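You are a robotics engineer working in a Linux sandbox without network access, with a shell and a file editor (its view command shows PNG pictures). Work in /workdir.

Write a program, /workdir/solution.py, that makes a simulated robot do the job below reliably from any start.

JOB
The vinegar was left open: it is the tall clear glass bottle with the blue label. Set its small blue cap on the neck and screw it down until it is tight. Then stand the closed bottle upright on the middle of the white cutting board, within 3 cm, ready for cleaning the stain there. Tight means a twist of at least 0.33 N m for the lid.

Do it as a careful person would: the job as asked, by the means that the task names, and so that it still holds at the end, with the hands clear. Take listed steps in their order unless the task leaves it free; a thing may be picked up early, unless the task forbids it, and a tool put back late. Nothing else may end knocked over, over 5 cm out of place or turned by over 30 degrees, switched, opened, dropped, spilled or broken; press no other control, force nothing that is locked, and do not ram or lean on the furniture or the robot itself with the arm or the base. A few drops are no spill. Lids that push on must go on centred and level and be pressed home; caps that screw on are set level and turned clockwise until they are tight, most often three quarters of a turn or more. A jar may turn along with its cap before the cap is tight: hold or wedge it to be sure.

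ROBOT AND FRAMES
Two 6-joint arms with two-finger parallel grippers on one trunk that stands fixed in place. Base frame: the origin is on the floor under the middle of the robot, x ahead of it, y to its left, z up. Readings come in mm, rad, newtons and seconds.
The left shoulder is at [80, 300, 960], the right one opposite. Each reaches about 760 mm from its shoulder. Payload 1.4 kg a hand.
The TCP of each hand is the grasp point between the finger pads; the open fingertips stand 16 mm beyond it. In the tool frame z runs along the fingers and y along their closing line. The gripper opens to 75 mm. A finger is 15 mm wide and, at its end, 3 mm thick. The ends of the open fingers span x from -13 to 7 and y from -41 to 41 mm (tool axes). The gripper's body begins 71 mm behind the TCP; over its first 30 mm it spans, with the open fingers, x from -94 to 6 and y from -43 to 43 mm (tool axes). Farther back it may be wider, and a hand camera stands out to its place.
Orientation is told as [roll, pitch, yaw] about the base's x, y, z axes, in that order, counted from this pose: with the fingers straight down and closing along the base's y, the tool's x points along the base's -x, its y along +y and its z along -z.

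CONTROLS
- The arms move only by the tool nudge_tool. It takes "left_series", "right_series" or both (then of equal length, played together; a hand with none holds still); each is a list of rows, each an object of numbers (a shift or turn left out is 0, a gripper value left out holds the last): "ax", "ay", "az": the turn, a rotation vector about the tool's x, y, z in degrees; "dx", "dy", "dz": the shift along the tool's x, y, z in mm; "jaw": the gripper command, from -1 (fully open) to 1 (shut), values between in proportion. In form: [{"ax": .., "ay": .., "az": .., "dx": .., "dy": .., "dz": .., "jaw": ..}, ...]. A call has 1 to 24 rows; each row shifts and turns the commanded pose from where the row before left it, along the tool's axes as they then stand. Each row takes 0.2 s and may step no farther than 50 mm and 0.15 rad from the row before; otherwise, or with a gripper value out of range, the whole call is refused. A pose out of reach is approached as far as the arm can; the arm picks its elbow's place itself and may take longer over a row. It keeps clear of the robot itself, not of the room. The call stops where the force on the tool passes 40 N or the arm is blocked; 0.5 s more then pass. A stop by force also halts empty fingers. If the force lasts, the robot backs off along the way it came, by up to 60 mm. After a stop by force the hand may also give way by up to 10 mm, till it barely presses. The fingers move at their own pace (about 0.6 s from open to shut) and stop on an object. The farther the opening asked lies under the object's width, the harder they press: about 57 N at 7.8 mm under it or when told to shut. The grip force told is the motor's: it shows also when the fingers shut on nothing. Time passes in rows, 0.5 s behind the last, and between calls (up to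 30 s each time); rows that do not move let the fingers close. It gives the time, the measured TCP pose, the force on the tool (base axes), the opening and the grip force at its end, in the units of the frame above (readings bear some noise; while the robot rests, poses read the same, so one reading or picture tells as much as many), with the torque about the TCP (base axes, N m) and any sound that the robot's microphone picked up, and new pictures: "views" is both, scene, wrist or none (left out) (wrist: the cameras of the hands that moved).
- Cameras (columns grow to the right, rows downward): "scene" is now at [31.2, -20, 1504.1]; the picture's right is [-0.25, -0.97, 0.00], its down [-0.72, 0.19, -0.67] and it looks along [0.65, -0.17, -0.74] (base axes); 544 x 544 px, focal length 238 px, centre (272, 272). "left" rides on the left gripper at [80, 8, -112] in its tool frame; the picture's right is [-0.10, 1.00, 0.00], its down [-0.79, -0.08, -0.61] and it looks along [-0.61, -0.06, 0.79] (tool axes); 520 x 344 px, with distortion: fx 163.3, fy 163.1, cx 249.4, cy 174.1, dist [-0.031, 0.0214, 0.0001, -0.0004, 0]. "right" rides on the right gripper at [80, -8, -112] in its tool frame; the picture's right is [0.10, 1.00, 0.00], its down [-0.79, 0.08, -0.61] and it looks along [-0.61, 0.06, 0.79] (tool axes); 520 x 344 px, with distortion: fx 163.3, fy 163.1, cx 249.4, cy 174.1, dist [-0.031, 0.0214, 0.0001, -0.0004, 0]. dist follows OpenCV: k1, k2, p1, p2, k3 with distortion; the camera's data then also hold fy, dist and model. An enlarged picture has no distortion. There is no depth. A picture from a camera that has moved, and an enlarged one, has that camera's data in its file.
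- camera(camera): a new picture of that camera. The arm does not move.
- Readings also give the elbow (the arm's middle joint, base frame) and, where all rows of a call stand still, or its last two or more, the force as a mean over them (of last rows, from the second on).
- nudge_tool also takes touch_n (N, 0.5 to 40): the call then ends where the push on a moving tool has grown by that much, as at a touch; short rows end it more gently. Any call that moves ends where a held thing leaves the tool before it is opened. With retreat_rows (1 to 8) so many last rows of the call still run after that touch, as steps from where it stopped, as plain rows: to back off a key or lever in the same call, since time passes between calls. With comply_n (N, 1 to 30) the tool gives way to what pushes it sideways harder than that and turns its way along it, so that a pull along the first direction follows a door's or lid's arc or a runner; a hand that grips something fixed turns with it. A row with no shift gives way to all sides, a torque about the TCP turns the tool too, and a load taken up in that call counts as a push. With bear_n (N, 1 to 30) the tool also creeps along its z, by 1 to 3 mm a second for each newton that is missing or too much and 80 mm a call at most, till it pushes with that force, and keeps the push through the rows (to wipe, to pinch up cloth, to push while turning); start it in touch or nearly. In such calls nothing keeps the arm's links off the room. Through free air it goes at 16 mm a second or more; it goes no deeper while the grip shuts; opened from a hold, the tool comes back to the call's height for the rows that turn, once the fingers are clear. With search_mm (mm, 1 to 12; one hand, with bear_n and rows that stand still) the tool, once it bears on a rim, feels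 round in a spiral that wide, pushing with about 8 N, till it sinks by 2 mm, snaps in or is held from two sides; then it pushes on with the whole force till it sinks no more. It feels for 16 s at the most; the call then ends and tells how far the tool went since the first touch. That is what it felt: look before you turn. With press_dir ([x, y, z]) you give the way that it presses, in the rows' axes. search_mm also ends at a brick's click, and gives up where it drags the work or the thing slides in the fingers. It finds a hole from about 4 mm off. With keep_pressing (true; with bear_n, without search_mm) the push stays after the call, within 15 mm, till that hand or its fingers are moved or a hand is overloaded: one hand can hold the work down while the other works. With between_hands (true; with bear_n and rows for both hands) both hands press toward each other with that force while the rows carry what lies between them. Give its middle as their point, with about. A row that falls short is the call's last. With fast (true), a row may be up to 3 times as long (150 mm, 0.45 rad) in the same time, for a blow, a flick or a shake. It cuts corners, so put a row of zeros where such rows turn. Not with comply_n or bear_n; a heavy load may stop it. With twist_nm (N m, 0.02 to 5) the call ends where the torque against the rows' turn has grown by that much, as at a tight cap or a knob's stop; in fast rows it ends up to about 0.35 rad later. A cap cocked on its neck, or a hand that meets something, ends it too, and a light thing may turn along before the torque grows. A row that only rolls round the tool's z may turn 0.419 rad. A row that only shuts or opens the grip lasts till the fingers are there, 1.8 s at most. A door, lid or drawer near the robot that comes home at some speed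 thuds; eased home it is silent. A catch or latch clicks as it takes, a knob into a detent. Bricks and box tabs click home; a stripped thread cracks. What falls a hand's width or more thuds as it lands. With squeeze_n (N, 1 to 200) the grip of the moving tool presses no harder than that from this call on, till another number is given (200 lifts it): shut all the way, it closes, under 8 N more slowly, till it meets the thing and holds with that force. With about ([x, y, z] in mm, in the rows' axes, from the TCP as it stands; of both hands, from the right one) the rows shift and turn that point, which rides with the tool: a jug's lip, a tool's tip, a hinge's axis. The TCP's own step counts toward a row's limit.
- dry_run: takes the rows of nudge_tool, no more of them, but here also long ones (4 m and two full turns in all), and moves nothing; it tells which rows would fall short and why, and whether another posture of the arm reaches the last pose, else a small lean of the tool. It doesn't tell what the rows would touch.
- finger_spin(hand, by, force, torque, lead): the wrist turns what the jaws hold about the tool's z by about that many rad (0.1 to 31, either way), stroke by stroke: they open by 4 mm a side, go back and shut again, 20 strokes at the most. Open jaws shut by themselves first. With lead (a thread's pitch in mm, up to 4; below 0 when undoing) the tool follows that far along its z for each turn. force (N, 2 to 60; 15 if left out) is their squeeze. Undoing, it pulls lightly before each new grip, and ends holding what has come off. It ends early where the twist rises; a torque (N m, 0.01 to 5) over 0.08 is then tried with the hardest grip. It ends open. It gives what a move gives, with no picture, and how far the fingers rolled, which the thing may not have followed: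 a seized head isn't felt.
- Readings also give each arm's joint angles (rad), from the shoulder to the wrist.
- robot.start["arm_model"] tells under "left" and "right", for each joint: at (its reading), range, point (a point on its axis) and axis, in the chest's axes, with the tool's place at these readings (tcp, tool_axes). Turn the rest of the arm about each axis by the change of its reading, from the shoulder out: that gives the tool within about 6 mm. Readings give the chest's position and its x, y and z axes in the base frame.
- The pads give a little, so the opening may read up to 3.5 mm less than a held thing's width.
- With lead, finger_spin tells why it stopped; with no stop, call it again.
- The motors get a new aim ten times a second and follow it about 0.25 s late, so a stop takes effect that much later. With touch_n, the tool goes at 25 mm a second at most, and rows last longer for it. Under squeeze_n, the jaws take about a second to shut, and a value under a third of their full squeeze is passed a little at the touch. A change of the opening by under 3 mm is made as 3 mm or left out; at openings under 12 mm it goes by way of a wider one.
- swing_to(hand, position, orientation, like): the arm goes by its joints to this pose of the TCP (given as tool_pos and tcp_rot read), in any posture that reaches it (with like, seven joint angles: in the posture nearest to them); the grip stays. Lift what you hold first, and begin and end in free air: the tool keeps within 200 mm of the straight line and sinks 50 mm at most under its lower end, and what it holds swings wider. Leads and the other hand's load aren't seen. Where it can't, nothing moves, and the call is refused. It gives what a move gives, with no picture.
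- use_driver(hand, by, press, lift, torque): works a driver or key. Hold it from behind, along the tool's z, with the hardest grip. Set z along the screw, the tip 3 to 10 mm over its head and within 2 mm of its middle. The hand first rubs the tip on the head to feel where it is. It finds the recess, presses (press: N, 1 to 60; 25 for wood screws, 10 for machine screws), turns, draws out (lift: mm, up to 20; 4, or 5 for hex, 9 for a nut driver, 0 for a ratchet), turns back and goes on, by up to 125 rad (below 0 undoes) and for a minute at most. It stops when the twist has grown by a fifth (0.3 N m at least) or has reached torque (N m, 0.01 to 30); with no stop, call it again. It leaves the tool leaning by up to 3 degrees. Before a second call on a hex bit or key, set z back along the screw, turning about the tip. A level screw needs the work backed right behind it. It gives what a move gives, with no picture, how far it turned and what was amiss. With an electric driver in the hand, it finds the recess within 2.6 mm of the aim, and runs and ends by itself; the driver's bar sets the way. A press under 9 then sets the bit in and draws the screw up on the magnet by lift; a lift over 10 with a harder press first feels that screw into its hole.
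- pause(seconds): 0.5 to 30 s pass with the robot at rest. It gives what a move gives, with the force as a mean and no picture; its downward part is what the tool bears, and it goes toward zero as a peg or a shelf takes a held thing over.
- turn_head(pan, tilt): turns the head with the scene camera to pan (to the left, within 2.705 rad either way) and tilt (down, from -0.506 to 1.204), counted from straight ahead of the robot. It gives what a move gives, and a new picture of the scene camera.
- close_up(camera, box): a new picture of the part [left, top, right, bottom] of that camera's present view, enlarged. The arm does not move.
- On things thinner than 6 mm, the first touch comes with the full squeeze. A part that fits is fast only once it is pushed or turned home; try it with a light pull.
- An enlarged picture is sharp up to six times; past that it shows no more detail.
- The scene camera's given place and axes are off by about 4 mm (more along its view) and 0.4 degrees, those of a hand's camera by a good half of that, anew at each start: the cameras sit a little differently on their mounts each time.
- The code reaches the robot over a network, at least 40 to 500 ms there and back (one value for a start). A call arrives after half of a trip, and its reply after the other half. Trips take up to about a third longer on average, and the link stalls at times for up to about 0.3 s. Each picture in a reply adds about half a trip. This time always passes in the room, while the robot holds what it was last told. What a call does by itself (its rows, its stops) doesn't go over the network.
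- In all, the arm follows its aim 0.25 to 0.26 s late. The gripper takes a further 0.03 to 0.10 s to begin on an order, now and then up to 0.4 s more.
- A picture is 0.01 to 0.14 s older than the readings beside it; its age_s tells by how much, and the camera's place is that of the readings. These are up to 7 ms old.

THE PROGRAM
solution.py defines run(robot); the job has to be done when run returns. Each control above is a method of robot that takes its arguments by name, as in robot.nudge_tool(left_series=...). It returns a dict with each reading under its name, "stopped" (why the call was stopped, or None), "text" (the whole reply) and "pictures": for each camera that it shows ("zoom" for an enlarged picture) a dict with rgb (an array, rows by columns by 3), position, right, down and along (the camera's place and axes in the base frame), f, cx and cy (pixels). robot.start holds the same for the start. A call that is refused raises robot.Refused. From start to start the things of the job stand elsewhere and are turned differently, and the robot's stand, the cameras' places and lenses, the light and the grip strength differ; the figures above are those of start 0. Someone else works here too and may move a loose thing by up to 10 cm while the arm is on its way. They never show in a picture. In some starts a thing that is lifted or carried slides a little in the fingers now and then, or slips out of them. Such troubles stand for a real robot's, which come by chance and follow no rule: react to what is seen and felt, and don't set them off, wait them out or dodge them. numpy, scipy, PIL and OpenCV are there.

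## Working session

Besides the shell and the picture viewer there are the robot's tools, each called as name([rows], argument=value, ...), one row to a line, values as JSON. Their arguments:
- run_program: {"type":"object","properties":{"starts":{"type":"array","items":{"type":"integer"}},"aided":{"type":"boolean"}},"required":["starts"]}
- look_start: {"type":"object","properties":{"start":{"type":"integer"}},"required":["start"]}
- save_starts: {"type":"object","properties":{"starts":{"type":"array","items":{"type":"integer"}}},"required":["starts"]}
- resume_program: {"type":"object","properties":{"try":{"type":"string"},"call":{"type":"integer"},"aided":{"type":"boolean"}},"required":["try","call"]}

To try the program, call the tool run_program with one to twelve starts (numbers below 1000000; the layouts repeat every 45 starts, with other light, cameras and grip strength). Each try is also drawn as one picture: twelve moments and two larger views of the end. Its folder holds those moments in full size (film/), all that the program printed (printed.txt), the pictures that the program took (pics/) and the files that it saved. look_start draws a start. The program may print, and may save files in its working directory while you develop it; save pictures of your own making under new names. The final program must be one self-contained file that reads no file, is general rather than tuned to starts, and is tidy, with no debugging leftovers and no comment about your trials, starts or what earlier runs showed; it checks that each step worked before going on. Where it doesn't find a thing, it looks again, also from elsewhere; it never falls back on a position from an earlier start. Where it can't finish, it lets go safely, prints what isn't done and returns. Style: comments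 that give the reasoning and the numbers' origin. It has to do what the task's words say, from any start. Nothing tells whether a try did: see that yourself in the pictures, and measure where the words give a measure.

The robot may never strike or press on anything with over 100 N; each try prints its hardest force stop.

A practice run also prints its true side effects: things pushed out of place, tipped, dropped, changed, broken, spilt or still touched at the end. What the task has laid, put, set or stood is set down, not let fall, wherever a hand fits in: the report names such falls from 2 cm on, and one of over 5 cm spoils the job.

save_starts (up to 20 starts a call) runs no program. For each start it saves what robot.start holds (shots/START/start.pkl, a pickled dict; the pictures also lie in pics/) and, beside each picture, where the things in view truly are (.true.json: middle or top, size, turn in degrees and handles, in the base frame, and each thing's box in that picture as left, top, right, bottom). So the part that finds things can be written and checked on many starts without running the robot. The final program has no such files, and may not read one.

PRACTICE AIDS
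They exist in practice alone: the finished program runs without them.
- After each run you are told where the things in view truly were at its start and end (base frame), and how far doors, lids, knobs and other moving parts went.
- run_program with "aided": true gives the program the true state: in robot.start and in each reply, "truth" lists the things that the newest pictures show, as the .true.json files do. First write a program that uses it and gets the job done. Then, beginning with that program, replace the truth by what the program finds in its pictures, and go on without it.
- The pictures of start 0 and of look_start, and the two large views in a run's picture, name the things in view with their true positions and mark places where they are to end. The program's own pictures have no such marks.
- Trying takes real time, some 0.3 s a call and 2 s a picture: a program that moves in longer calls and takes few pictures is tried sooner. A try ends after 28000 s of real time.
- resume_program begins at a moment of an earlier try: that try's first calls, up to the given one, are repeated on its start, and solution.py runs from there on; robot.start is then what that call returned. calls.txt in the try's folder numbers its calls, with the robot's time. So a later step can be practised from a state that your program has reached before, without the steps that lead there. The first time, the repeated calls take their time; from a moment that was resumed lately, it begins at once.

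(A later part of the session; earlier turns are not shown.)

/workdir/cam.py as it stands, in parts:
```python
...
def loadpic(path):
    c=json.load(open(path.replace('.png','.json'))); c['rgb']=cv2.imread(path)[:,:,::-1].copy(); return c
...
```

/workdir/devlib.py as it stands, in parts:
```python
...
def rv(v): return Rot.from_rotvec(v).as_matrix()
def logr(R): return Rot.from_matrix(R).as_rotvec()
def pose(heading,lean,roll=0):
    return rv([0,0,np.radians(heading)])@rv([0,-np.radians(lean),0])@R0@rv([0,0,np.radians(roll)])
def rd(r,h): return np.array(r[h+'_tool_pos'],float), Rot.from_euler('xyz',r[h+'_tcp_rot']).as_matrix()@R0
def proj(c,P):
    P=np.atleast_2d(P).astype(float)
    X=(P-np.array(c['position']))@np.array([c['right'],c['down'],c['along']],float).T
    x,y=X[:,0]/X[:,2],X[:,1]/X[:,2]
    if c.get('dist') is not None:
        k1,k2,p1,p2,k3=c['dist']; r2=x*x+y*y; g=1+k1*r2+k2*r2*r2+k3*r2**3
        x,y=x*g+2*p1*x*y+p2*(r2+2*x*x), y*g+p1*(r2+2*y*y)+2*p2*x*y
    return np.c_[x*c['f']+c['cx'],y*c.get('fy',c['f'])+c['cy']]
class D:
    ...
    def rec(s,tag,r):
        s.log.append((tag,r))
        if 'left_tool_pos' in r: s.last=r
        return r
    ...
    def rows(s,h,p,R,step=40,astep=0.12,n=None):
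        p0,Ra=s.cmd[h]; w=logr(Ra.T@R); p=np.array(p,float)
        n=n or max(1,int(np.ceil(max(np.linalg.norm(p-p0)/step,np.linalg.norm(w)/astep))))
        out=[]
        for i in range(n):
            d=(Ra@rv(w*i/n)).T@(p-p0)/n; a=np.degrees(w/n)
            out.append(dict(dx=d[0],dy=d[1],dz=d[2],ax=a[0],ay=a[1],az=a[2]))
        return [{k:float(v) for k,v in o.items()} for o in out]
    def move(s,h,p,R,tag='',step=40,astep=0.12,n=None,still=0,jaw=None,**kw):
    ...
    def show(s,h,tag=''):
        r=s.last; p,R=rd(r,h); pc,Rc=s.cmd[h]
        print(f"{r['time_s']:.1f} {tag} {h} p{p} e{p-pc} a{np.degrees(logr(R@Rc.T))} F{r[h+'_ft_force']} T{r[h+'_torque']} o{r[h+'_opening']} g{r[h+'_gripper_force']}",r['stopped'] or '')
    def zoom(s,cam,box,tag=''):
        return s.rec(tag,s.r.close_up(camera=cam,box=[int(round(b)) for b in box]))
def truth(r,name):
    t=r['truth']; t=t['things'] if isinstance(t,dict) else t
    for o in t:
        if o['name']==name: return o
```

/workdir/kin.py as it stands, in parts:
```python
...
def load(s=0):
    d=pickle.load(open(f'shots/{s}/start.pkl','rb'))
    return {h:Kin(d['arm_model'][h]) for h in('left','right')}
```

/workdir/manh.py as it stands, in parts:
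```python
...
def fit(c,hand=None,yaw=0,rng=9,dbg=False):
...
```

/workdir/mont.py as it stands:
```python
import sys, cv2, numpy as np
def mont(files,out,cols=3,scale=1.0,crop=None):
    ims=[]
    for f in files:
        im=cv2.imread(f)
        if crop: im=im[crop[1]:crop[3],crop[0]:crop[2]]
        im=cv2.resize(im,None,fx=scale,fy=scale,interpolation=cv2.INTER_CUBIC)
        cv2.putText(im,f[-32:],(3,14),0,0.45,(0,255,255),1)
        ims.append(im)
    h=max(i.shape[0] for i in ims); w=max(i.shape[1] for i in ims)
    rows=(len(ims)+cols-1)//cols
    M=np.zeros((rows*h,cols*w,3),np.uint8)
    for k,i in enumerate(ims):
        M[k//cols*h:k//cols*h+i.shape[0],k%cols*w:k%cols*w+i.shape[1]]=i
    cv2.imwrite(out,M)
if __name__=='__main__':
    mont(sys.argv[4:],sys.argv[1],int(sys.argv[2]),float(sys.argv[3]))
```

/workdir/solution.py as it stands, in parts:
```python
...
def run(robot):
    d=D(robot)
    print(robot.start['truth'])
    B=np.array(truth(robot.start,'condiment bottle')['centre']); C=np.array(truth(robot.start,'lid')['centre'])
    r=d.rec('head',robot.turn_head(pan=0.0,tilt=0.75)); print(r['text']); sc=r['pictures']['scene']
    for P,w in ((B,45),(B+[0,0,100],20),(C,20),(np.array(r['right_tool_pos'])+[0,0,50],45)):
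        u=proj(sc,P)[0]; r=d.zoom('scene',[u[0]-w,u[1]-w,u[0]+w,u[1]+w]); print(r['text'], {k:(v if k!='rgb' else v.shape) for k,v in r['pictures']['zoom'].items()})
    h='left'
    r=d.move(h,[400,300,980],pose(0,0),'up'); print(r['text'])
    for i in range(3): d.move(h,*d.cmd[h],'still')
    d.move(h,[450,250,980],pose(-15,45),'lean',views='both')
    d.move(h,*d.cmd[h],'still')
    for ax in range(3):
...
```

```bash
cd /workdir; cat > vis.py <<'E'
from scipy.optimize import least_squares
from scipy.ndimage import map_coordinates, gaussian_filter
UP=np.array([0,0,1.])
def camR(c): return np.array([c['right'],c['down'],c['along']],float)
def rays(c,uv):
    uv=np.atleast_2d(uv).astype(float)
    K=np.array([[c['f'],0,c['cx']],[0,c.get('fy',c['f']),c['cy']],[0,0,1.]])
    n=cv2.undistortPoints(uv.reshape(-1,1,2),K,np.array(c.get('dist',[0,0,0,0,0]),float)).reshape(-1,2)
    d=np.c_[n,np.ones(len(n))]@camR(c)
    return d/np.linalg.norm(d,axis=1)[:,None]
def own_mask(c,uv):
    d=rays(c,uv)@camR(c).T
    x,y=d[:,0]/d[:,2],d[:,1]/d[:,2]
    return (y>-0.2)&(np.abs(x)<np.interp(y,[-0.2,0.25,0.5,0.75,1.2],[0.36,0.78,0.78,0.6,0.45]))
def attitude(c,hand=True,rng=9):
    g=cv2.cvtColor(c['rgb'],cv2.COLOR_RGB2GRAY)
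    g=(255*(g/255.)**0.7).astype(np.uint8)
    L=cv2.createLineSegmentDetector(cv2.LSD_REFINE_STD).detect(g)[0].reshape(-1,4)+0.5
    ln=np.hypot(*(L[:,2:]-L[:,:2]).T); k=ln>12
    if hand: k&=~own_mask(c,(L[:,:2]+L[:,2:])/2)
    L,ln=L[k],ln[k]
    a,b=rays(c,L[:,:2]),rays(c,L[:,2:])
    n=np.cross(a,b); n/=np.linalg.norm(n,axis=1)[:,None]
    m=a+b; m/=np.linalg.norm(m,axis=1)[:,None]
    sig=0.004+0.35/ln
    g=np.radians(np.arange(-rng,rng+.1,1.0)); G=np.stack(np.meshgrid(g,g,g),-1).reshape(-1,3)
    Rs=Rot.from_rotvec(G).as_matrix()
    r=np.abs(np.einsum('nk,gak->gna',n,Rs))/np.sqrt(np.maximum(1-np.einsum('nk,gak->gna',m,Rs)**2,0.05))
    R=Rs[(np.exp(-0.5*(r.min(2)/np.hypot(sig,0.012))**2)*ln).sum(1).argmax()]
    for it in range(15):
        r=(n@R.T)/np.sqrt(np.maximum(1-(m@R.T)**2,0.05)); ax=np.abs(r).argmin(1); e=r[np.arange(len(r)),ax]
        s=np.hypot(sig,0.012*0.6**it); w=1/s**2/(1+(e/s)**2/2)**2
        AA=R[ax]; J=np.cross(n,AA)/np.sqrt(np.maximum(1-(m*AA).sum(1)**2,0.05))[:,None]
        H=(J*w[:,None]).T@J+np.eye(3)/0.1**2
        R=R@rv(-np.linalg.solve(H,(J*w[:,None]).T@e))
    return R,np.degrees(np.sqrt(np.linalg.eigvalsh(np.linalg.inv(H))[-1]))
CAP=[(15.8,-9),(15.8,8),(14.8,9)]
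RING=[(15.2,-2),(15.8,-1),(15.8,1),(15.2,2)]
ANG=np.linspace(0,2*np.pi,48,endpoint=False)
def hull(c,P,axis,shape):
    e1=np.cross(axis,[0,1,0.]); e1/=np.linalg.norm(e1); e2=np.cross(axis,e1)
    ring=np.cos(ANG)[:,None]*e1+np.sin(ANG)[:,None]*e2
    u=proj(c,np.vstack([P+r*ring+h*axis for r,h in shape]))
    v=u[cv2.convexHull(u.astype(np.float32),returnPoints=False)[:,0]]
    t=np.roll(v,-1,0)-v; l=np.maximum(np.linalg.norm(t,axis=1),1e-9)
    return v,t,l,np.c_[t[:,1],-t[:,0]]/l[:,None]
def blue(c):
    f=c['rgb'].astype(np.float32); return f[...,2]-f[...,1]
def seed(c,P,shape,axis=UP):
    "blue blob nearest to the expected place; distance from its width"
    f=cv2.GaussianBlur(c['rgb'].astype(np.float32),(0,0),1.5)
    m=((f[...,2]-f[...,1]>0.25*f[...,2])&(f[...,2]-f[...,1]>12)).astype(np.uint8)
    n,lab,st,ce=cv2.connectedComponentsWithStats(m)
    v=hull(c,P,axis,shape)[0]; w=np.ptp(v[:,0]); u=v.mean(0); best=None
    for i in range(1,n):
        if not 0.7<st[i,2]/w<1.4 or st[i,3]>np.ptp(v[:,1])*1.5+0.2*w: continue
        cc=st[i,:2]+st[i,2:4]/2; d=np.linalg.norm(cc-u)
        if best is None or d<best[0]: best=(d,cc,st[i,2])
    if best is None: return None
    o=np.array(c['position']); return o+rays(c,best[1])[0]*np.linalg.norm(P-o)*w/best[2]
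def fit_round(c,P,shape,axis=UP,tilt_sd=0,reach=(3,1.5,0.8),dbg=None):
    b=gaussian_filter(blue(c),1.2); x=np.r_[P,0,0]
    e1=np.cross(axis,[0,1,0.]); e1/=np.linalg.norm(e1); e2=np.cross(axis,e1)
    ax=lambda x: rv((x[3]*e1+x[4]*e2)*np.radians(tilt_sd))@axis
    ppm=c['f']/np.linalg.norm(P-c['position'])
    for rc in reach:
        v,t,l,nr=hull(c,x[:3],ax(x),shape)
        cs=np.r_[0,np.cumsum(l)]; s=(np.arange(160)+0.5)/160*cs[-1]; j=np.searchsorted(cs,s)-1
        p=v[j]+t[j]*((s-cs[j])/l[j])[:,None]; n=nr[j]
        o=np.arange(-rc*ppm-2,rc*ppm+2.1,0.5)
        q=p[:,None]+n[:,None]*o[None,:,None]
        prof=map_coordinates(b,[q[...,1]-0.5,q[...,0]-0.5],order=1,mode='nearest')
        g=prof[:,:-4]-prof[:,4:]; k=g.argmax(1); i=np.arange(len(k)); st=g[i,k]
        ok=(k>0)&(k<g.shape[1]-1)&(st>max(3,0.3*np.percentile(st,75)))
        E=(p+n*o[2:-2][k][:,None])[ok]
        if len(E)<20: return None
        def res(x):
            v,t,l,nr=hull(c,x[:3],ax(x),shape)
            return np.r_[(E@nr.T-(v*nr).sum(1)).max(1)/ppm,0.15*x[3:]]
        sol=least_squares(res,x,loss='cauchy',f_scale=0.15*rc/0.8,diff_step=None,x_scale=[1,1,1,1,1]); x=sol.x
    inl=np.abs(sol.fun[:-2])<0.3
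    if dbg is not None:
        im=c['rgb'][:,:,::-1].copy(); v=hull(c,x[:3],ax(x),shape)[0]
        cv2.polylines(im,[np.round((v-0.5)*16).astype(np.int32)],True,(0,255,0),1,cv2.LINE_AA,4)
        for e,k in zip(E,inl): cv2.circle(im,tuple(np.round(e-0.5).astype(int)),1,(0,255,255) if k else (0,0,255),-1)
        dbg.append(im)
    return x[:3],ax(x),inl.sum()/160
def turned(c,E,pivot):
    c=dict(c)
    for k in('right','down','along'): c[k]=E@np.array(c[k],float)
    c['position']=pivot+E@(np.array(c['position'],float)-pivot)
    return c
E
cat > e2.py <<'E'
def box_for(c,P,z=5.5):
    u=proj(c,P)[0]; H,W=c['rgb'].shape[:2]; w,h=W/z/2,H/z/2
    u=np.clip(u,[w,h],[W-w,H-h]); return [u[0]-w,u[1]-h,u[0]+w,u[1]+h]
class X(D):
    def __init__(s,robot):
        super().__init__(robot); s.E={h:np.eye(3) for h in s.cmd}; s.off={h:np.zeros(3) for h in s.cmd}; s.dbg=[]
    def settle(s,h,p,R,tol=0.8,n=6):
        for i in range(n):
            pm,Rm=rd(s.last,h); e=p-pm
            if np.linalg.norm(e)<tol: break
            s.move(h,s.cmd[h][0]+e,R,'settle')
    def go(s,h,p,R,tag='',fine=False,**k):
        p=np.array(p,float)-s.off[h]; R=R@s.E[h].T
        r=s.move(h,p,R,tag,**k)
        if fine: s.settle(h,p,R)
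        return r
    def look(s,h,tag=''):
        r=s.rec(tag,s.r.camera(camera=h)); c=r['pictures'][h]; pm,Rm=rd(s.last,h)
        E,sd=attitude(c); s.E[h]=Rm.T@E@Rm
        print('  att',tag,np.degrees(logr(s.E[h])),round(sd,2)); s.pic=turned(c,E,pm); s.Eb=E
    def find(s,h,P,shape,z=5.5,tag='',**k):
        "P in true coords; returns it in hand's coords (read position, true attitude)"
        pm,Rm=rd(s.last,h); P=P-s.off[h]
        c=turned(s.zoom(h,box_for(s.pic,P,z),tag)['pictures']['zoom'],s.Eb,pm)
        Q=seed(c,P,shape)
        if Q is None: Q=P; print('no seed')
        f=fit_round(c,Q,shape,dbg=s.dbg,**k); print('  fit',tag,f); return f
    def save(s):
        super().save()
        for i,im in enumerate(s.dbg): cv2.imwrite(f'dbg{i:02d}.png',im)
    def tr(s):
        r=s.r.camera(camera='scene')
        for n in('lid','condiment bottle'):
            o=truth(r,n); print('  TRUE',n,o and (o['centre'],o['yaw'],o['tilt']))
E
cat > e2r.py <<'E'
def run(robot):
    d=X(robot)
    try: go(d,robot)
    finally: d.save()
def go(d,robot):
    B=np.array(truth(robot.start,'condiment bottle')['centre']); C=np.array(truth(robot.start,'lid')['centre'])
    RG=np.array([B[0],B[1],1063.])
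    robot.turn_head(pan=0.0,tilt=0.75)
    h='left'; LE=65
    d.go(h,[400,300,980],pose(0,0),'up')
    d.go(h,[470,260,980],pose(0,LE),'lean')
    d.look(h)
    d.go(h,C+[-20,0,80],pose(0,LE),'over'); d.look(h)
    f=d.find(h,C,CAP,3); d.off[h]=C-f[0]; print('off',d.off[h])
    d.go(h,C+[0,0,55],pose(0,LE),'over',fine=True); d.look(h)
    f=d.find(h,C,CAP); d.off[h]=C-f[0]; print('off',d.off[h])
    d.go(h,C+[-4,0,30],pose(0,LE),'low',fine=True,jaw=-0.5)
    d.go(h,C+[-4,0,8],pose(0,LE),'low',fine=True)
    u=proj(robot.camera(camera='scene')['pictures']['scene'],C)[0]; d.zoom('scene',[u[0]-30,u[1]-30,u[0]+30,u[1]+30])
    d.rec('shut',robot.nudge_tool(left_series=[{'jaw':1}],squeeze_n=30)); d.show(h,'shut')
    d.go(h,C+[-4,0,80],pose(0,LE),'lift'); d.look(h); d.tr()
    f=d.find(h,C+[0,0,72],CAP,tilt_sd=5)
    d.go(h,[520,220,1130],pose(0,LE),'high')
    h='right'
    d.go(h,[400,-300,980],pose(0,0),'up')
    d.go(h,[450,-150,980],pose(45,75),'lean'); d.look(h)
    u=np.array([np.cos(np.radians(55)),np.sin(np.radians(55)),0]); G=np.array([B[0],B[1],955.])
    d.go(h,G-100*u,pose(55,75),'pre'); d.look(h)
    f=d.find(h,RG,RING,3); d.off[h]=RG-f[0]; print('off',d.off[h])
    d.go(h,G-60*u,pose(55,75),'pre',fine=True); d.look(h)
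    f=d.find(h,RG,RING,5); print('off',RG-f[0])
    h='left'
    for hd in (10,-20,-50):
        d.go(h,RG+[0,0,55],pose(hd,LE),'neck',fine=True); d.look(h); d.tr()
        f=d.find(h,RG,RING,4); d.off[h]=RG-f[0]; print('off',d.off[h])
        f=d.find(h,RG+[4,0,47],CAP,tilt_sd=5); print('cap',f[0]+d.off[h])
    d.go(h,RG+[0,0,55],pose(10,LE),'neck',fine=True)
E
cat devlib.py vis.py e2.py e2r.py > solution.py
```

```text
(no output)
```

run_program(starts=[2], aided=true)

```text
start 2: the program crashed; ended at 42 s after 45 calls; force stops 0; side effects: vinegar bottle/cap is still touched; picture: runs/005_start2/film.png
truly, at the start (base frame, mm): condiment bottle middle [600.0, 72.0, 966.0], turned -57.0 degrees; board top [626.0, -203.0, 861.0], turned 108.0 degrees; plastic board middle [626.0, -203.0, 855.0], turned 108.0 degrees; lid middle [620.0, 180.0, 859.0], turned -90.0 degrees
truly, at the end (base frame, mm): condiment bottle middle [600.0, 72.0, 966.0], turned -57.0 degrees; lid middle [524.0, 214.0, 1117.0], turned -87.0 degrees; plastic board middle [626.0, -203.0, 855.0], turned 108.0 degrees; mug middle [860.0, -20.0, 897.0], turned 110.0 degrees; teaspoon middle [940.0, 40.0, 857.0], turned -5.0 degrees; lunch plate middle [900.0, -220.0, 862.0], turned -90.0 degrees; tumbler middle [1000.0, -30.0, 896.0], turned -90.0 degrees
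truly, parts that move: kettle switch turns from 0 (shut) to 14 (open) degrees: 0 at the start, 0 to 0 on the way, 0 at the end; right pot cupboard door turns from 0 (shut) to 108 (open) degrees: 0 at the start, 0 to 0 on the way, 0 at the end
0.33  0.8  -0.2 ] F[0.3, 1.4, -2.5] T[-0.03, -0.13, -0.06] o30.1 g27.2 
  att  [ 8.03 -2.25 -1.31] 0.72
  TRUE lid ([619.0, 178.0, 923.0], -91.0, 2)
  TRUE condiment bottle ([600.0, 72.0, 966.0], -57.0, 0)
  fit  (array([632.32, 174.14, 924.66]), array([-0.09,  0.02,  1.  ]), np.float64(0.40625))
27.5 high left p[ 532.6  215.9 1117.7] e[ 0.22 -1.7  -6.97] a[ 0.38  0.74 -0.58] F[-3.9, 1.7, -5.8] T[-0.01, -0.09, -0.09] o30.1 g26.7 
28.8 up right p[ 399.7 -299.9  975.9] e[-0.3  0.1 -4.1] a[0.23 0.29 0.17] F[-1.7, 0.2, -1.8] T[0.02, -0.07, 0.05] o75.0 g0.1 
32.1 lean right p[ 452.1 -152.6  984.9] e[ 2.1 -2.6  4.9] a[-0.29 -0.54 -0.69] F[0.3, -0.4, 2.2] T[-0.06, 0.09, -0.03] o75.0 g0.1 
  att  [0.21 1.94 1.19] 0.23
34.2 pre right p[541.8 -12.1 959.8] e[-0.84 -2.18  4.8 ] a[ 0.34 -0.69 -0.2 ] F[-6.9, -3.2, 2.0] T[-0.01, -0.02, -0.03] o75.0 g0.1 
  att  [-1.98  4.37  0.4 ] 0.25
no seed
  fit  (array([ 603.08,   98.51, 1085.75]), array([0., 0., 1.]), np.float64(0.43125))
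off [ -3.08 -26.51 -22.75]
36.0 pre right p[567.2  47.6 983.4] e[-1.46 -1.76  5.65] a[ 0.24 -0.85  0.38] F[-7.3, -4.8, 0.3] T[0.04, -0.09, 0.03] o75.0 g0.0 
36.9 settle right p[568.6  48.7 973.7] e[-1.53 -2.41  1.6 ] a[-0.22 -0.05  0.39] F[-4.6, -3.1, 1.2] T[-0.01, 0.03, 0.06] o75.0 g0.0 
37.8 settle right p[570.   49.5 978.1] e[-0.19 -2.27  1.95] a[ 0.01 -0.44  0.3 ] F[-5.1, -3.0, -2.2] T[0.02, -0.15, 0.06] o75.0 g0.0 
38.6 settle right p[569.9  49.8 977.9] e[ 1.05 -1.83  2.09] a[-0.09 -0.38  0.3 ] F[-1.8, -2.9, -0.8] T[-0.02, -0.07, 0.06] o75.0 g0.1 
39.5 settle right p[570.1  49.9 978. ] e[ 2.48 -1.28  2.34] a[-0.03 -0.39  0.13] F[5.4, 2.0, -0.1] T[-0.03, -0.01, 0.08] o75.0 g0.1 
40.4 settle right p[568.9  49.8 975.2] e[ 2.72 -0.84 -0.21] a[-0.25 -0.09  0.11] F[2.5, 1.5, 0.9] T[0.0, 0.01, 0.05] o75.0 g0.0 
41.3 settle right p[568.7  50.  975.5] e[ 2.76 -0.2  -2.46] a[-0.25 -0.09  0.11] F[5.7, 2.0, -1.2] T[-0.01, -0.04, 0.06] o75.0 g0.0 
  att  [-0.28  2.79  0.66] 0.34
no seed
  fit  None
Traceback (most recent call last):
  File "solution.py", line 182, in run
    try: go(d,robot)
         ~~^^^^^^^^^
  File "solution.py", line 210, in go
    f=d.find(h,RG,RING,5); print('off',RG-f[0])
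                                          ~^^^
TypeError: 'NoneType' object is not subscriptable
```

```bash
cd /workdir/runs/005_start2; grep -v settle printed.txt | head -24 | cut -c1-170; ls pics | grep png | tr '\n' ' '; python3 ../../mont.py /tmp/m.png 3 1 dbg*.png $(ls pics/*_left.png | tail -2) $(ls pics/*_right.png | tail -2)  $(ls pics/*_zoom.png | sed -n 3p)
```

```text
2.6 up left p[398.9 298.5 973.7] e[-1.1 -1.5 -6.3] a[-0.11  0.69 -0.29] F[-0.4, 0.5, -1.6] T[-0.04, -0.03, 0.0] o75.0 g0.0 
5.3 lean left p[471.  260.6 978.9] e[ 1.   0.6 -1.1] a[-0.17  0.2  -0.19] F[4.4, 0.8, 1.0] T[-0.02, 0.02, -0.1] o75.0 g0.1 
  att  [ 1.15 -0.9  -3.85] 0.29
7.2 over left p[599.  182.3 942.4] e[-1.   2.3  3.4] a[-0.33 -0.44 -0.01] F[-8.3, 2.0, 0.1] T[-0.11, -0.06, -0.02] o75.0 g0.1 
  att  [-2.12 -0.1  -4.37] 0.25
  fit  (array([633.81, 178.95, 855.83]), array([0., 0., 1.]), np.float64(0.71875))
off [-13.81   1.05   3.17]
9.0 over left p[630.  178.5 911.8] e[-3.81 -0.45  0.97] a[-0.03  0.23  0.3 ] F[-7.8, 2.0, 1.1] T[0.03, 0.12, 0.04] o75.0 g0.1 
  att  [ 4.71 -1.89 -3.08] 0.56
  fit  (array([632.38, 177.6 , 853.67]), array([0., 0., 1.]), np.float64(0.40625))
off [-12.38   2.4    5.33]
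13.5 low left p[629.4 178.1 890.9] e[1.02 0.5  7.23] a[ 0.   -0.77 -0.34] F[-2.6, 1.1, 2.3] T[0.01, 0.03, -0.06] o56.1 g0.0 
19.8 low left p[630.1 176.5 870. ] e[ 1.72 -1.1   8.33] a[-0.09 -0.65 -0.14] F[-0.6, -0.4, 1.8] T[0.04, 0.1, -0.02] o56.1 g0.1 
23.4 shut left p[628.1 178.1 860.5] e[ 1.43 -0.59  7.16] a[-0.17 -0.75 -0.07] F[-0.1, -0.5, 1.2] T[0.03, 0.13, -0.02] o30.1 g27.1 
24.6 lift left p[627.2 177.4 925.6] e[-1.18 -0.2  -8.07] a[ 0.33  0.8  -0.2 ] F[0.3, 1.4, -2.5] T[-0.03, -0.13, -0.06] o30.1 g27.2 
  att  [ 8.03 -2.25 -1.31] 0.72
  TRUE lid ([619.0, 178.0, 923.0], -91.0, 2)
  TRUE condiment bottle ([600.0, 72.0, 966.0], -57.0, 0)
  fit  (array([632.32, 174.14, 924.66]), array([-0.09,  0.02,  1.  ]), np.float64(0.40625))
27.5 high left p[ 532.6  215.9 1117.7] e[ 0.22 -1.7  -6.97] a[ 0.38  0.74 -0.58] F[-3.9, 1.7, -5.8] T[-0.01, -0.09, -0.09] o30.1 g26.7 
28.8 up right p[ 399.7 -299.9  975.9] e[-0.3  0.1 -4.1] a[0.23 0.29 0.17] F[-1.7, 0.2, -1.8] T[0.02, -0.07, 0.05] o75.0 g0.1 
32.1 lean right p[ 452.1 -152.6  984.9] e[ 2.1 -2.6  4.9] a[-0.29 -0.54 -0.69] F[0.3, -0.4, 2.2] T[-0.06, 0.09, -0.03] o75.0 g0.1 
  att  [0.21 1.94 1.19] 0.23
34.2 pre right p[541.8 -12.1 959.8] e[-0.84 -2.18  4.8 ] a[ 0.34 -0.69 -0.2 ] F[-6.9, -3.2, 2.0] T[-0.01, -0.02, -0.03] o75.0 g0.1 
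000_left.png 000_right.png 000_scene.png 001_scene.png 004_left.png 007_left.png 008_zoom.png 013_left.png 014_zoom.png 026_scene.png 027_zoom.png 030_left.png 031_scene.png 032_zoom.png 037_right.png 039_right.png 040_zoom.png 049_right.png 050_zoom.png 
```

View /tmp/m.png

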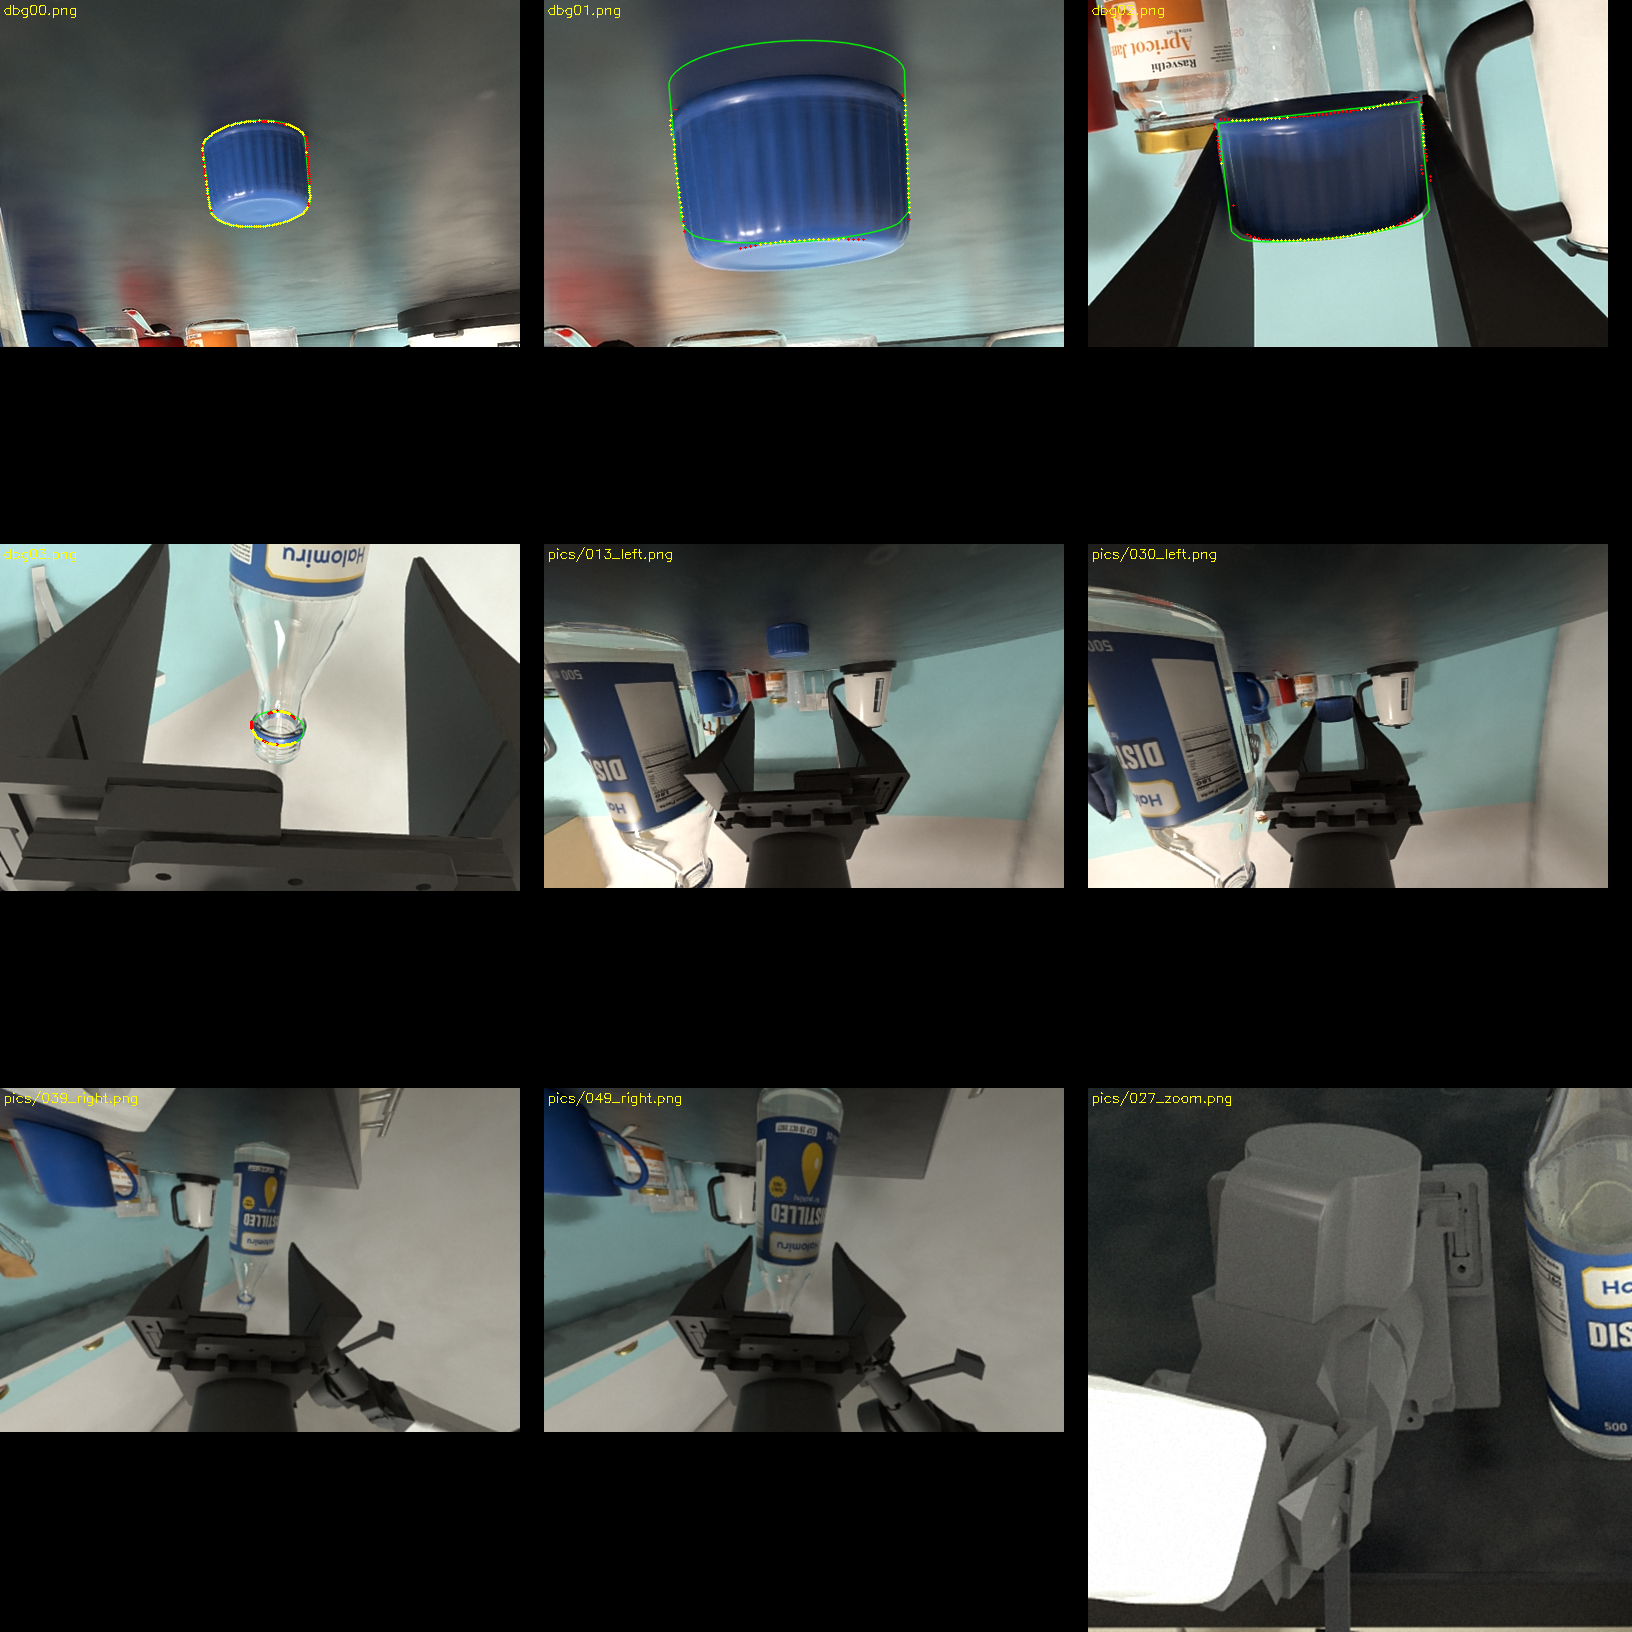

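```bash
cd /workdir; python3 - <<'E'
import json
for s in range(14):
    print(s,[{k:v for k,v in json.load(open(f'shots/{s}/pics/000_{h}.json')).items() if k in('f','fy','cx','cy','dist','model')} for h in('left','scene')])
E
python3 - <<'E'
from manh import *
d='runs/005_start2/pics/'
ims=[]
for f in ('007_left','013_left','030_left','039_right'):
    c=loadpic(d+f+'.png'); R,sd,im=fit(c,'left',dbg=True); ims.append(im); print(sd,np.degrees(Rot.from_matrix(R).as_rotvec()))
cv2.imwrite('/tmp/m.png',np.vstack([np.hstack(ims[:2]),np.hstack(ims[2:])]))
E
```

```text
0 [{'f': 163.3, 'cx': 249.4, 'cy': 174.1, 'fy': 163.1, 'dist': [-0.031, 0.0214, 0.0001, -0.0004, 0], 'model': 'radial'}, {'f': 238.2, 'cx': 272.0, 'cy': 272.0}]
1 [{'f': 163.3, 'cx': 249.4, 'cy': 174.1, 'fy': 163.1, 'dist': [-0.031, 0.0214, 0.0001, -0.0004, 0], 'model': 'radial'}, {'f': 269.4, 'cx': 272.0, 'cy': 272.0}]
2 [{'f': 163.3, 'cx': 249.4, 'cy': 174.1, 'fy': 163.1, 'dist': [-0.031, 0.0214, 0.0001, -0.0004, 0], 'model': 'radial'}, {'f': 225.2, 'cx': 272.0, 'cy': 272.0}]
3 [{'f': 163.3, 'cx': 249.4, 'cy': 174.1, 'fy': 163.1, 'dist': [-0.031, 0.0214, 0.0001, -0.0004, 0], 'model': 'radial'}, {'f': 263.6, 'cx': 272.0, 'cy': 272.0}]
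4 [{'f': 163.3, 'cx': 249.4, 'cy': 174.1, 'fy': 163.1, 'dist': [-0.031, 0.0214, 0.0001, -0.0004, 0], 'model': 'radial'}, {'f': 247.6, 'cx': 272.0, 'cy': 272.0}]
5 [{'f': 163.3, 'cx': 249.4, 'cy': 174.1, 'fy': 163.1, 'dist': [-0.031, 0.0214, 0.0001, -0.0004, 0], 'model': 'radial'}, {'f': 229.1, 'cx': 272.0, 'cy': 272.0}]
6 [{'f': 163.3, 'cx': 249.4, 'cy': 174.1, 'fy': 163.1, 'dist': [-0.031, 0.0214, 0.0001, -0.0004, 0], 'model': 'radial'}, {'f': 280.2, 'cx': 272.0, 'cy': 272.0}]
7 [{'f': 163.3, 'cx': 249.4, 'cy': 174.1, 'fy': 163.1, 'dist': [-0.031, 0.0214, 0.0001, -0.0004, 0], 'model': 'radial'}, {'f': 276.5, 'cx': 272.0, 'cy': 272.0}]
8 [{'f': 163.3, 'cx': 249.4, 'cy': 174.1, 'fy': 163.1, 'dist': [-0.031, 0.0214, 0.0001, -0.0004, 0], 'model': 'radial'}, {'f': 237.9, 'cx': 272.0, 'cy': 272.0}]
9 [{'f': 163.3, 'cx': 249.4, 'cy': 174.1, 'fy': 163.1, 'dist': [-0.031, 0.0214, 0.0001, -0.0004, 0], 'model': 'radial'}, {'f': 206.5, 'cx': 272.0, 'cy': 272.0}]
10 [{'f': 163.3, 'cx': 249.4, 'cy': 174.1, 'fy': 163.1, 'dist': [-0.031, 0.0214, 0.0001, -0.0004, 0], 'model': 'radial'}, {'f': 226.2, 'cx': 272.0, 'cy': 272.0}]
11 [{'f': 163.3, 'cx': 249.4, 'cy': 174.1, 'fy': 163.1, 'dist': [-0.031, 0.0214, 0.0001, -0.0004, 0], 'model': 'radial'}, {'f': 282.0, 'cx': 272.0, 'cy': 272.0}]
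12 [{'f': 163.3, 'cx': 249.4, 'cy': 174.1, 'fy': 163.1, 'dist': [-0.031, 0.0214, 0.0001, -0.0004, 0], 'model': 'radial'}, {'f': 239.2, 'cx': 272.0, 'cy': 272.0}]
13 [{'f': 163.3, 'cx': 249.4, 'cy': 174.1, 'fy': 163.1, 'dist': [-0.031, 0.0214, 0.0001, -0.0004, 0], 'model': 'radial'}, {'f': 281.5, 'cx': 272.0, 'cy': 272.0}]
[0.20325987 0.18507103 0.24204814] [-3.03769042 -0.3124318   3.780716  ]
[0.26359688 0.22494443 0.55271807] [-4.89200996 -1.44060171 -3.03880938]
[0.27793577 0.15779008 0.71726428] [-4.79220696 -1.87669837 -6.69170204]
[0.22836981 0.23060439 0.18657193] [-3.16118303  3.18432831  1.73825204]
```

View /tmp/m.png

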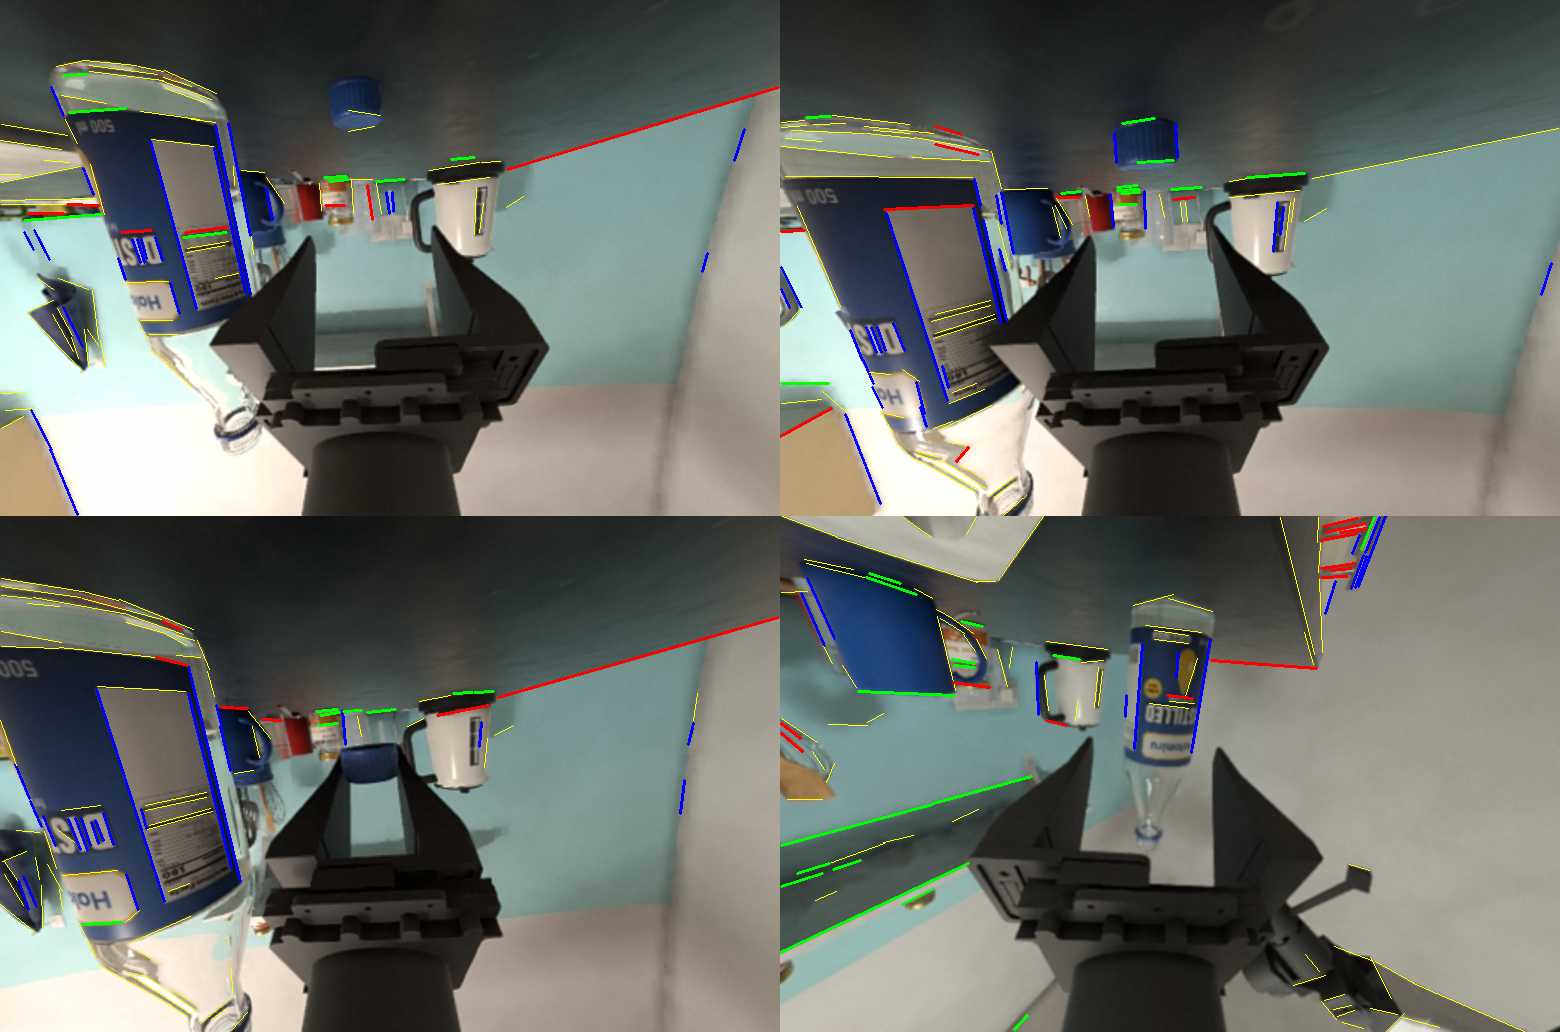

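```bash
cd /workdir; cat > arm0.py <<'E'
class Kin:
    def __init__(s,m,chest=(0,0,960)):
        s.idx=[i for i,a in enumerate(m['axis']) if np.linalg.norm(a)>0.5]
        s.at=np.array(m['at'])[s.idx]; s.rng=np.array(m['range'])[s.idx]
        s.pt=np.array(m['point'])[s.idx]+chest
        s.ax=np.array(m['axis'])[s.idx]; s.ax/=np.linalg.norm(s.ax,axis=1)[:,None]
        s.tcp=np.array(m['tcp'])+chest
        s.R=Rot.from_matrix(np.array(m['tool_axes']).T).as_matrix()
    def fk(s,q,jac=False):
        R=np.eye(3); t=np.zeros(3); P=[];A=[]
        Rs=Rot.from_rotvec(s.ax*(q-s.at)[:,None]).as_matrix()
        for i in range(6):
            P.append(R@s.pt[i]+t); A.append(R@s.ax[i])
            t=t+R@(s.pt[i]-Rs[i]@s.pt[i]); R=R@Rs[i]
        p=R@s.tcp+t; Rt=R@s.R
        if not jac: return p,Rt
        P=np.array(P);A=np.array(A)
        return p,Rt,np.vstack([np.cross(A,p-P).T,A.T]),P
    def ik(s,p,R,q0=None,it=60):
        q=s.at.copy() if q0 is None else np.array(q0,float)
        W=np.array([1,1,1,200,200,200.])
        for k in range(it):
            pp,RR,J,_=s.fk(q,True)
            e=np.r_[p-pp,Rot.from_matrix(R@RR.T).as_rotvec()]*W
            if np.linalg.norm(e)<0.02: break
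            Jw=J*W[:,None]
            dq=np.linalg.solve(Jw.T@Jw+25*np.eye(6),Jw.T@e)
            dq*=min(1,0.3/np.abs(dq).max())
            q=np.clip(q+dq,s.rng[:,0],s.rng[:,1])
        return q,np.linalg.norm(e)
class Y(X):
    def __init__(s,robot):
        super().__init__(robot)
        s.K={h:Kin(robot.start['arm_model'][h],robot.start['chest position']) for h in s.cmd}
        d=np.array([4,10,10,8,4,4])*1e-3
        s.lag={h:np.array([-d,d]) for h in s.cmd}
    def q(s,h):
        K=s.K[h]; return K.ik(*rd(s.last,h),np.array(s.last[h+'_joint angles'])[K.idx])[0]
    def fmove(s,h,p,R,tag='',step=35,jaw=None,learn=True,extra=None,**kw):
        K=s.K[h]; p=np.array(p,float); p0,Ra=rd(s.last,h); q0=q=s.q(h); w=logr(Ra.T@R)
        n=max(1,int(np.ceil(1.5*max(np.linalg.norm(p-p0)/step,np.linalg.norm(w)/0.1))))
        lag=K.ik(*s.cmd[h],q)[0]-q; rows=[]; pc,Rc=s.cmd[h]; sg=np.zeros(6); anchor=q.copy()
        for i in range(1,n+1):
            f=i/n; f=f*f*(3-2*f)
            q1,e=K.ik(p0+(p-p0)*f,Ra@rv(w*f),q)
            if e>1: print('unreach',e)
            mv=np.abs(q1-anchor)>0.0012; sg[mv]=np.sign(q1-anchor)[mv]; anchor[mv]=q1[mv]
            lag=np.where(sg>0,s.lag[h][1],np.where(sg<0,s.lag[h][0],s.lag[h].mean(0)))
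            q=q1; p1,R1=K.fk(q+lag)
            d=Rc.T@(p1-pc); a=np.degrees(logr(Rc.T@R1)); pc,Rc=p1,R1
            rows.append(dict(zip(('dx','dy','dz','ax','ay','az'),map(float,np.r_[d,a]))))
        if jaw is not None: rows[0]['jaw']=jaw
        while rows:
            r=s.r.nudge_tool(**{h+'_series':rows[:24]},**kw); rows=rows[24:]
            if r['stopped']: break
        s.cmd[h]=(pc,Rc); s.rec(tag,r); q2=s.q(h); got=q+lag-q2
        if learn:
            for j in range(6):
                if sg[j]: s.lag[h][int(sg[j]>0),j]+=0.6*(got[j]-lag[j])
        pm,Rm=rd(r,h)
        print(f"{r['time_s']:.1f} {tag} {h} p{pm} e{pm-p} a{np.degrees(logr(Rm@R.T))} sg{sg.astype(int)} lag{np.round(got*1e3).astype(int)} F{r[h+'_ft_force']} T{r[h+'_torque']} o{r[h+'_opening']}",r['stopped'] or '')
        return r
E
cat > e3r.py <<'E'
def run(robot):
    d=Y(robot)
    try: go(d,robot)
    finally: d.save()
def go(d,robot):
    B=np.array(truth(robot.start,'condiment bottle')['centre']); C=np.array(truth(robot.start,'lid')['centre'])
    RG=np.array([B[0],B[1],1063.])
    def shot(h,P=None,z=4):
        c=d.rec('wide',robot.camera(camera=h))['pictures'][h]
        if P is not None: d.zoom(h,box_for(c,P,z),'zoom')
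    h='left'
    shot(h)
    for p,hd,le in (([400,300,980],0,0),([400,250,960],-20,25),([430,230,960],-10,45),([450,260,980],0,65),(C+[-60,0,110],0,65),(C+[-20,0,80],0,65),(C+[-10,0,80],0,50),(C+[-10,30,80],-30,50)):
        d.fmove(h,p,pose(hd,le),'c'); shot(h,C if le>20 else None,3)
    d.fmove(h,[480,230,1130],pose(0,65),'c'); shot(h,RG,3)
    for hd,le in ((15,65),(-10,65),(-35,65),(-60,65),(-60,80),(-20,80),(15,80),(15,65)):
        d.fmove(h,RG+[0,0,70],pose(hd,le),'n'); shot(h,RG,3.5)
    rs=np.random.RandomState(0); p0=RG+[0,0,70]
    for i in range(14):
        p=p0+rs.randn(3)*3
        d.fmove(h,p,pose(15,65),'fine')
        if np.linalg.norm(rd(d.last,h)[0]-p)>0.8: d.fmove(h,p,pose(15,65),'  again')
    d.fmove(h,[450,300,1130],pose(0,65),'c')
    h='right'
    shot(h)
    for p,hd,le in (([400,-300,980],0,0),([400,-250,960],20,25),([430,-200,970],20,45),([450,-150,980],35,75)):
        d.fmove(h,p,pose(hd,le),'c'); shot(h,RG if le>40 else None,3)
    for hd,le,dist,z in ((40,75,130,970),(55,75,110,965),(55,75,70,965),(30,85,100,1000),(30,85,70,1040)):
        u=np.array([np.cos(np.radians(hd)),np.sin(np.radians(hd)),0])
        d.fmove(h,np.r_[B[:2],z]-dist*u,pose(hd,le),'c'); shot(h,RG,3); shot(h,np.r_[B[:2],910],2)
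E
cat devlib.py vis.py e2.py arm0.py e3r.py > solution.py
```

```text
(no output)
```

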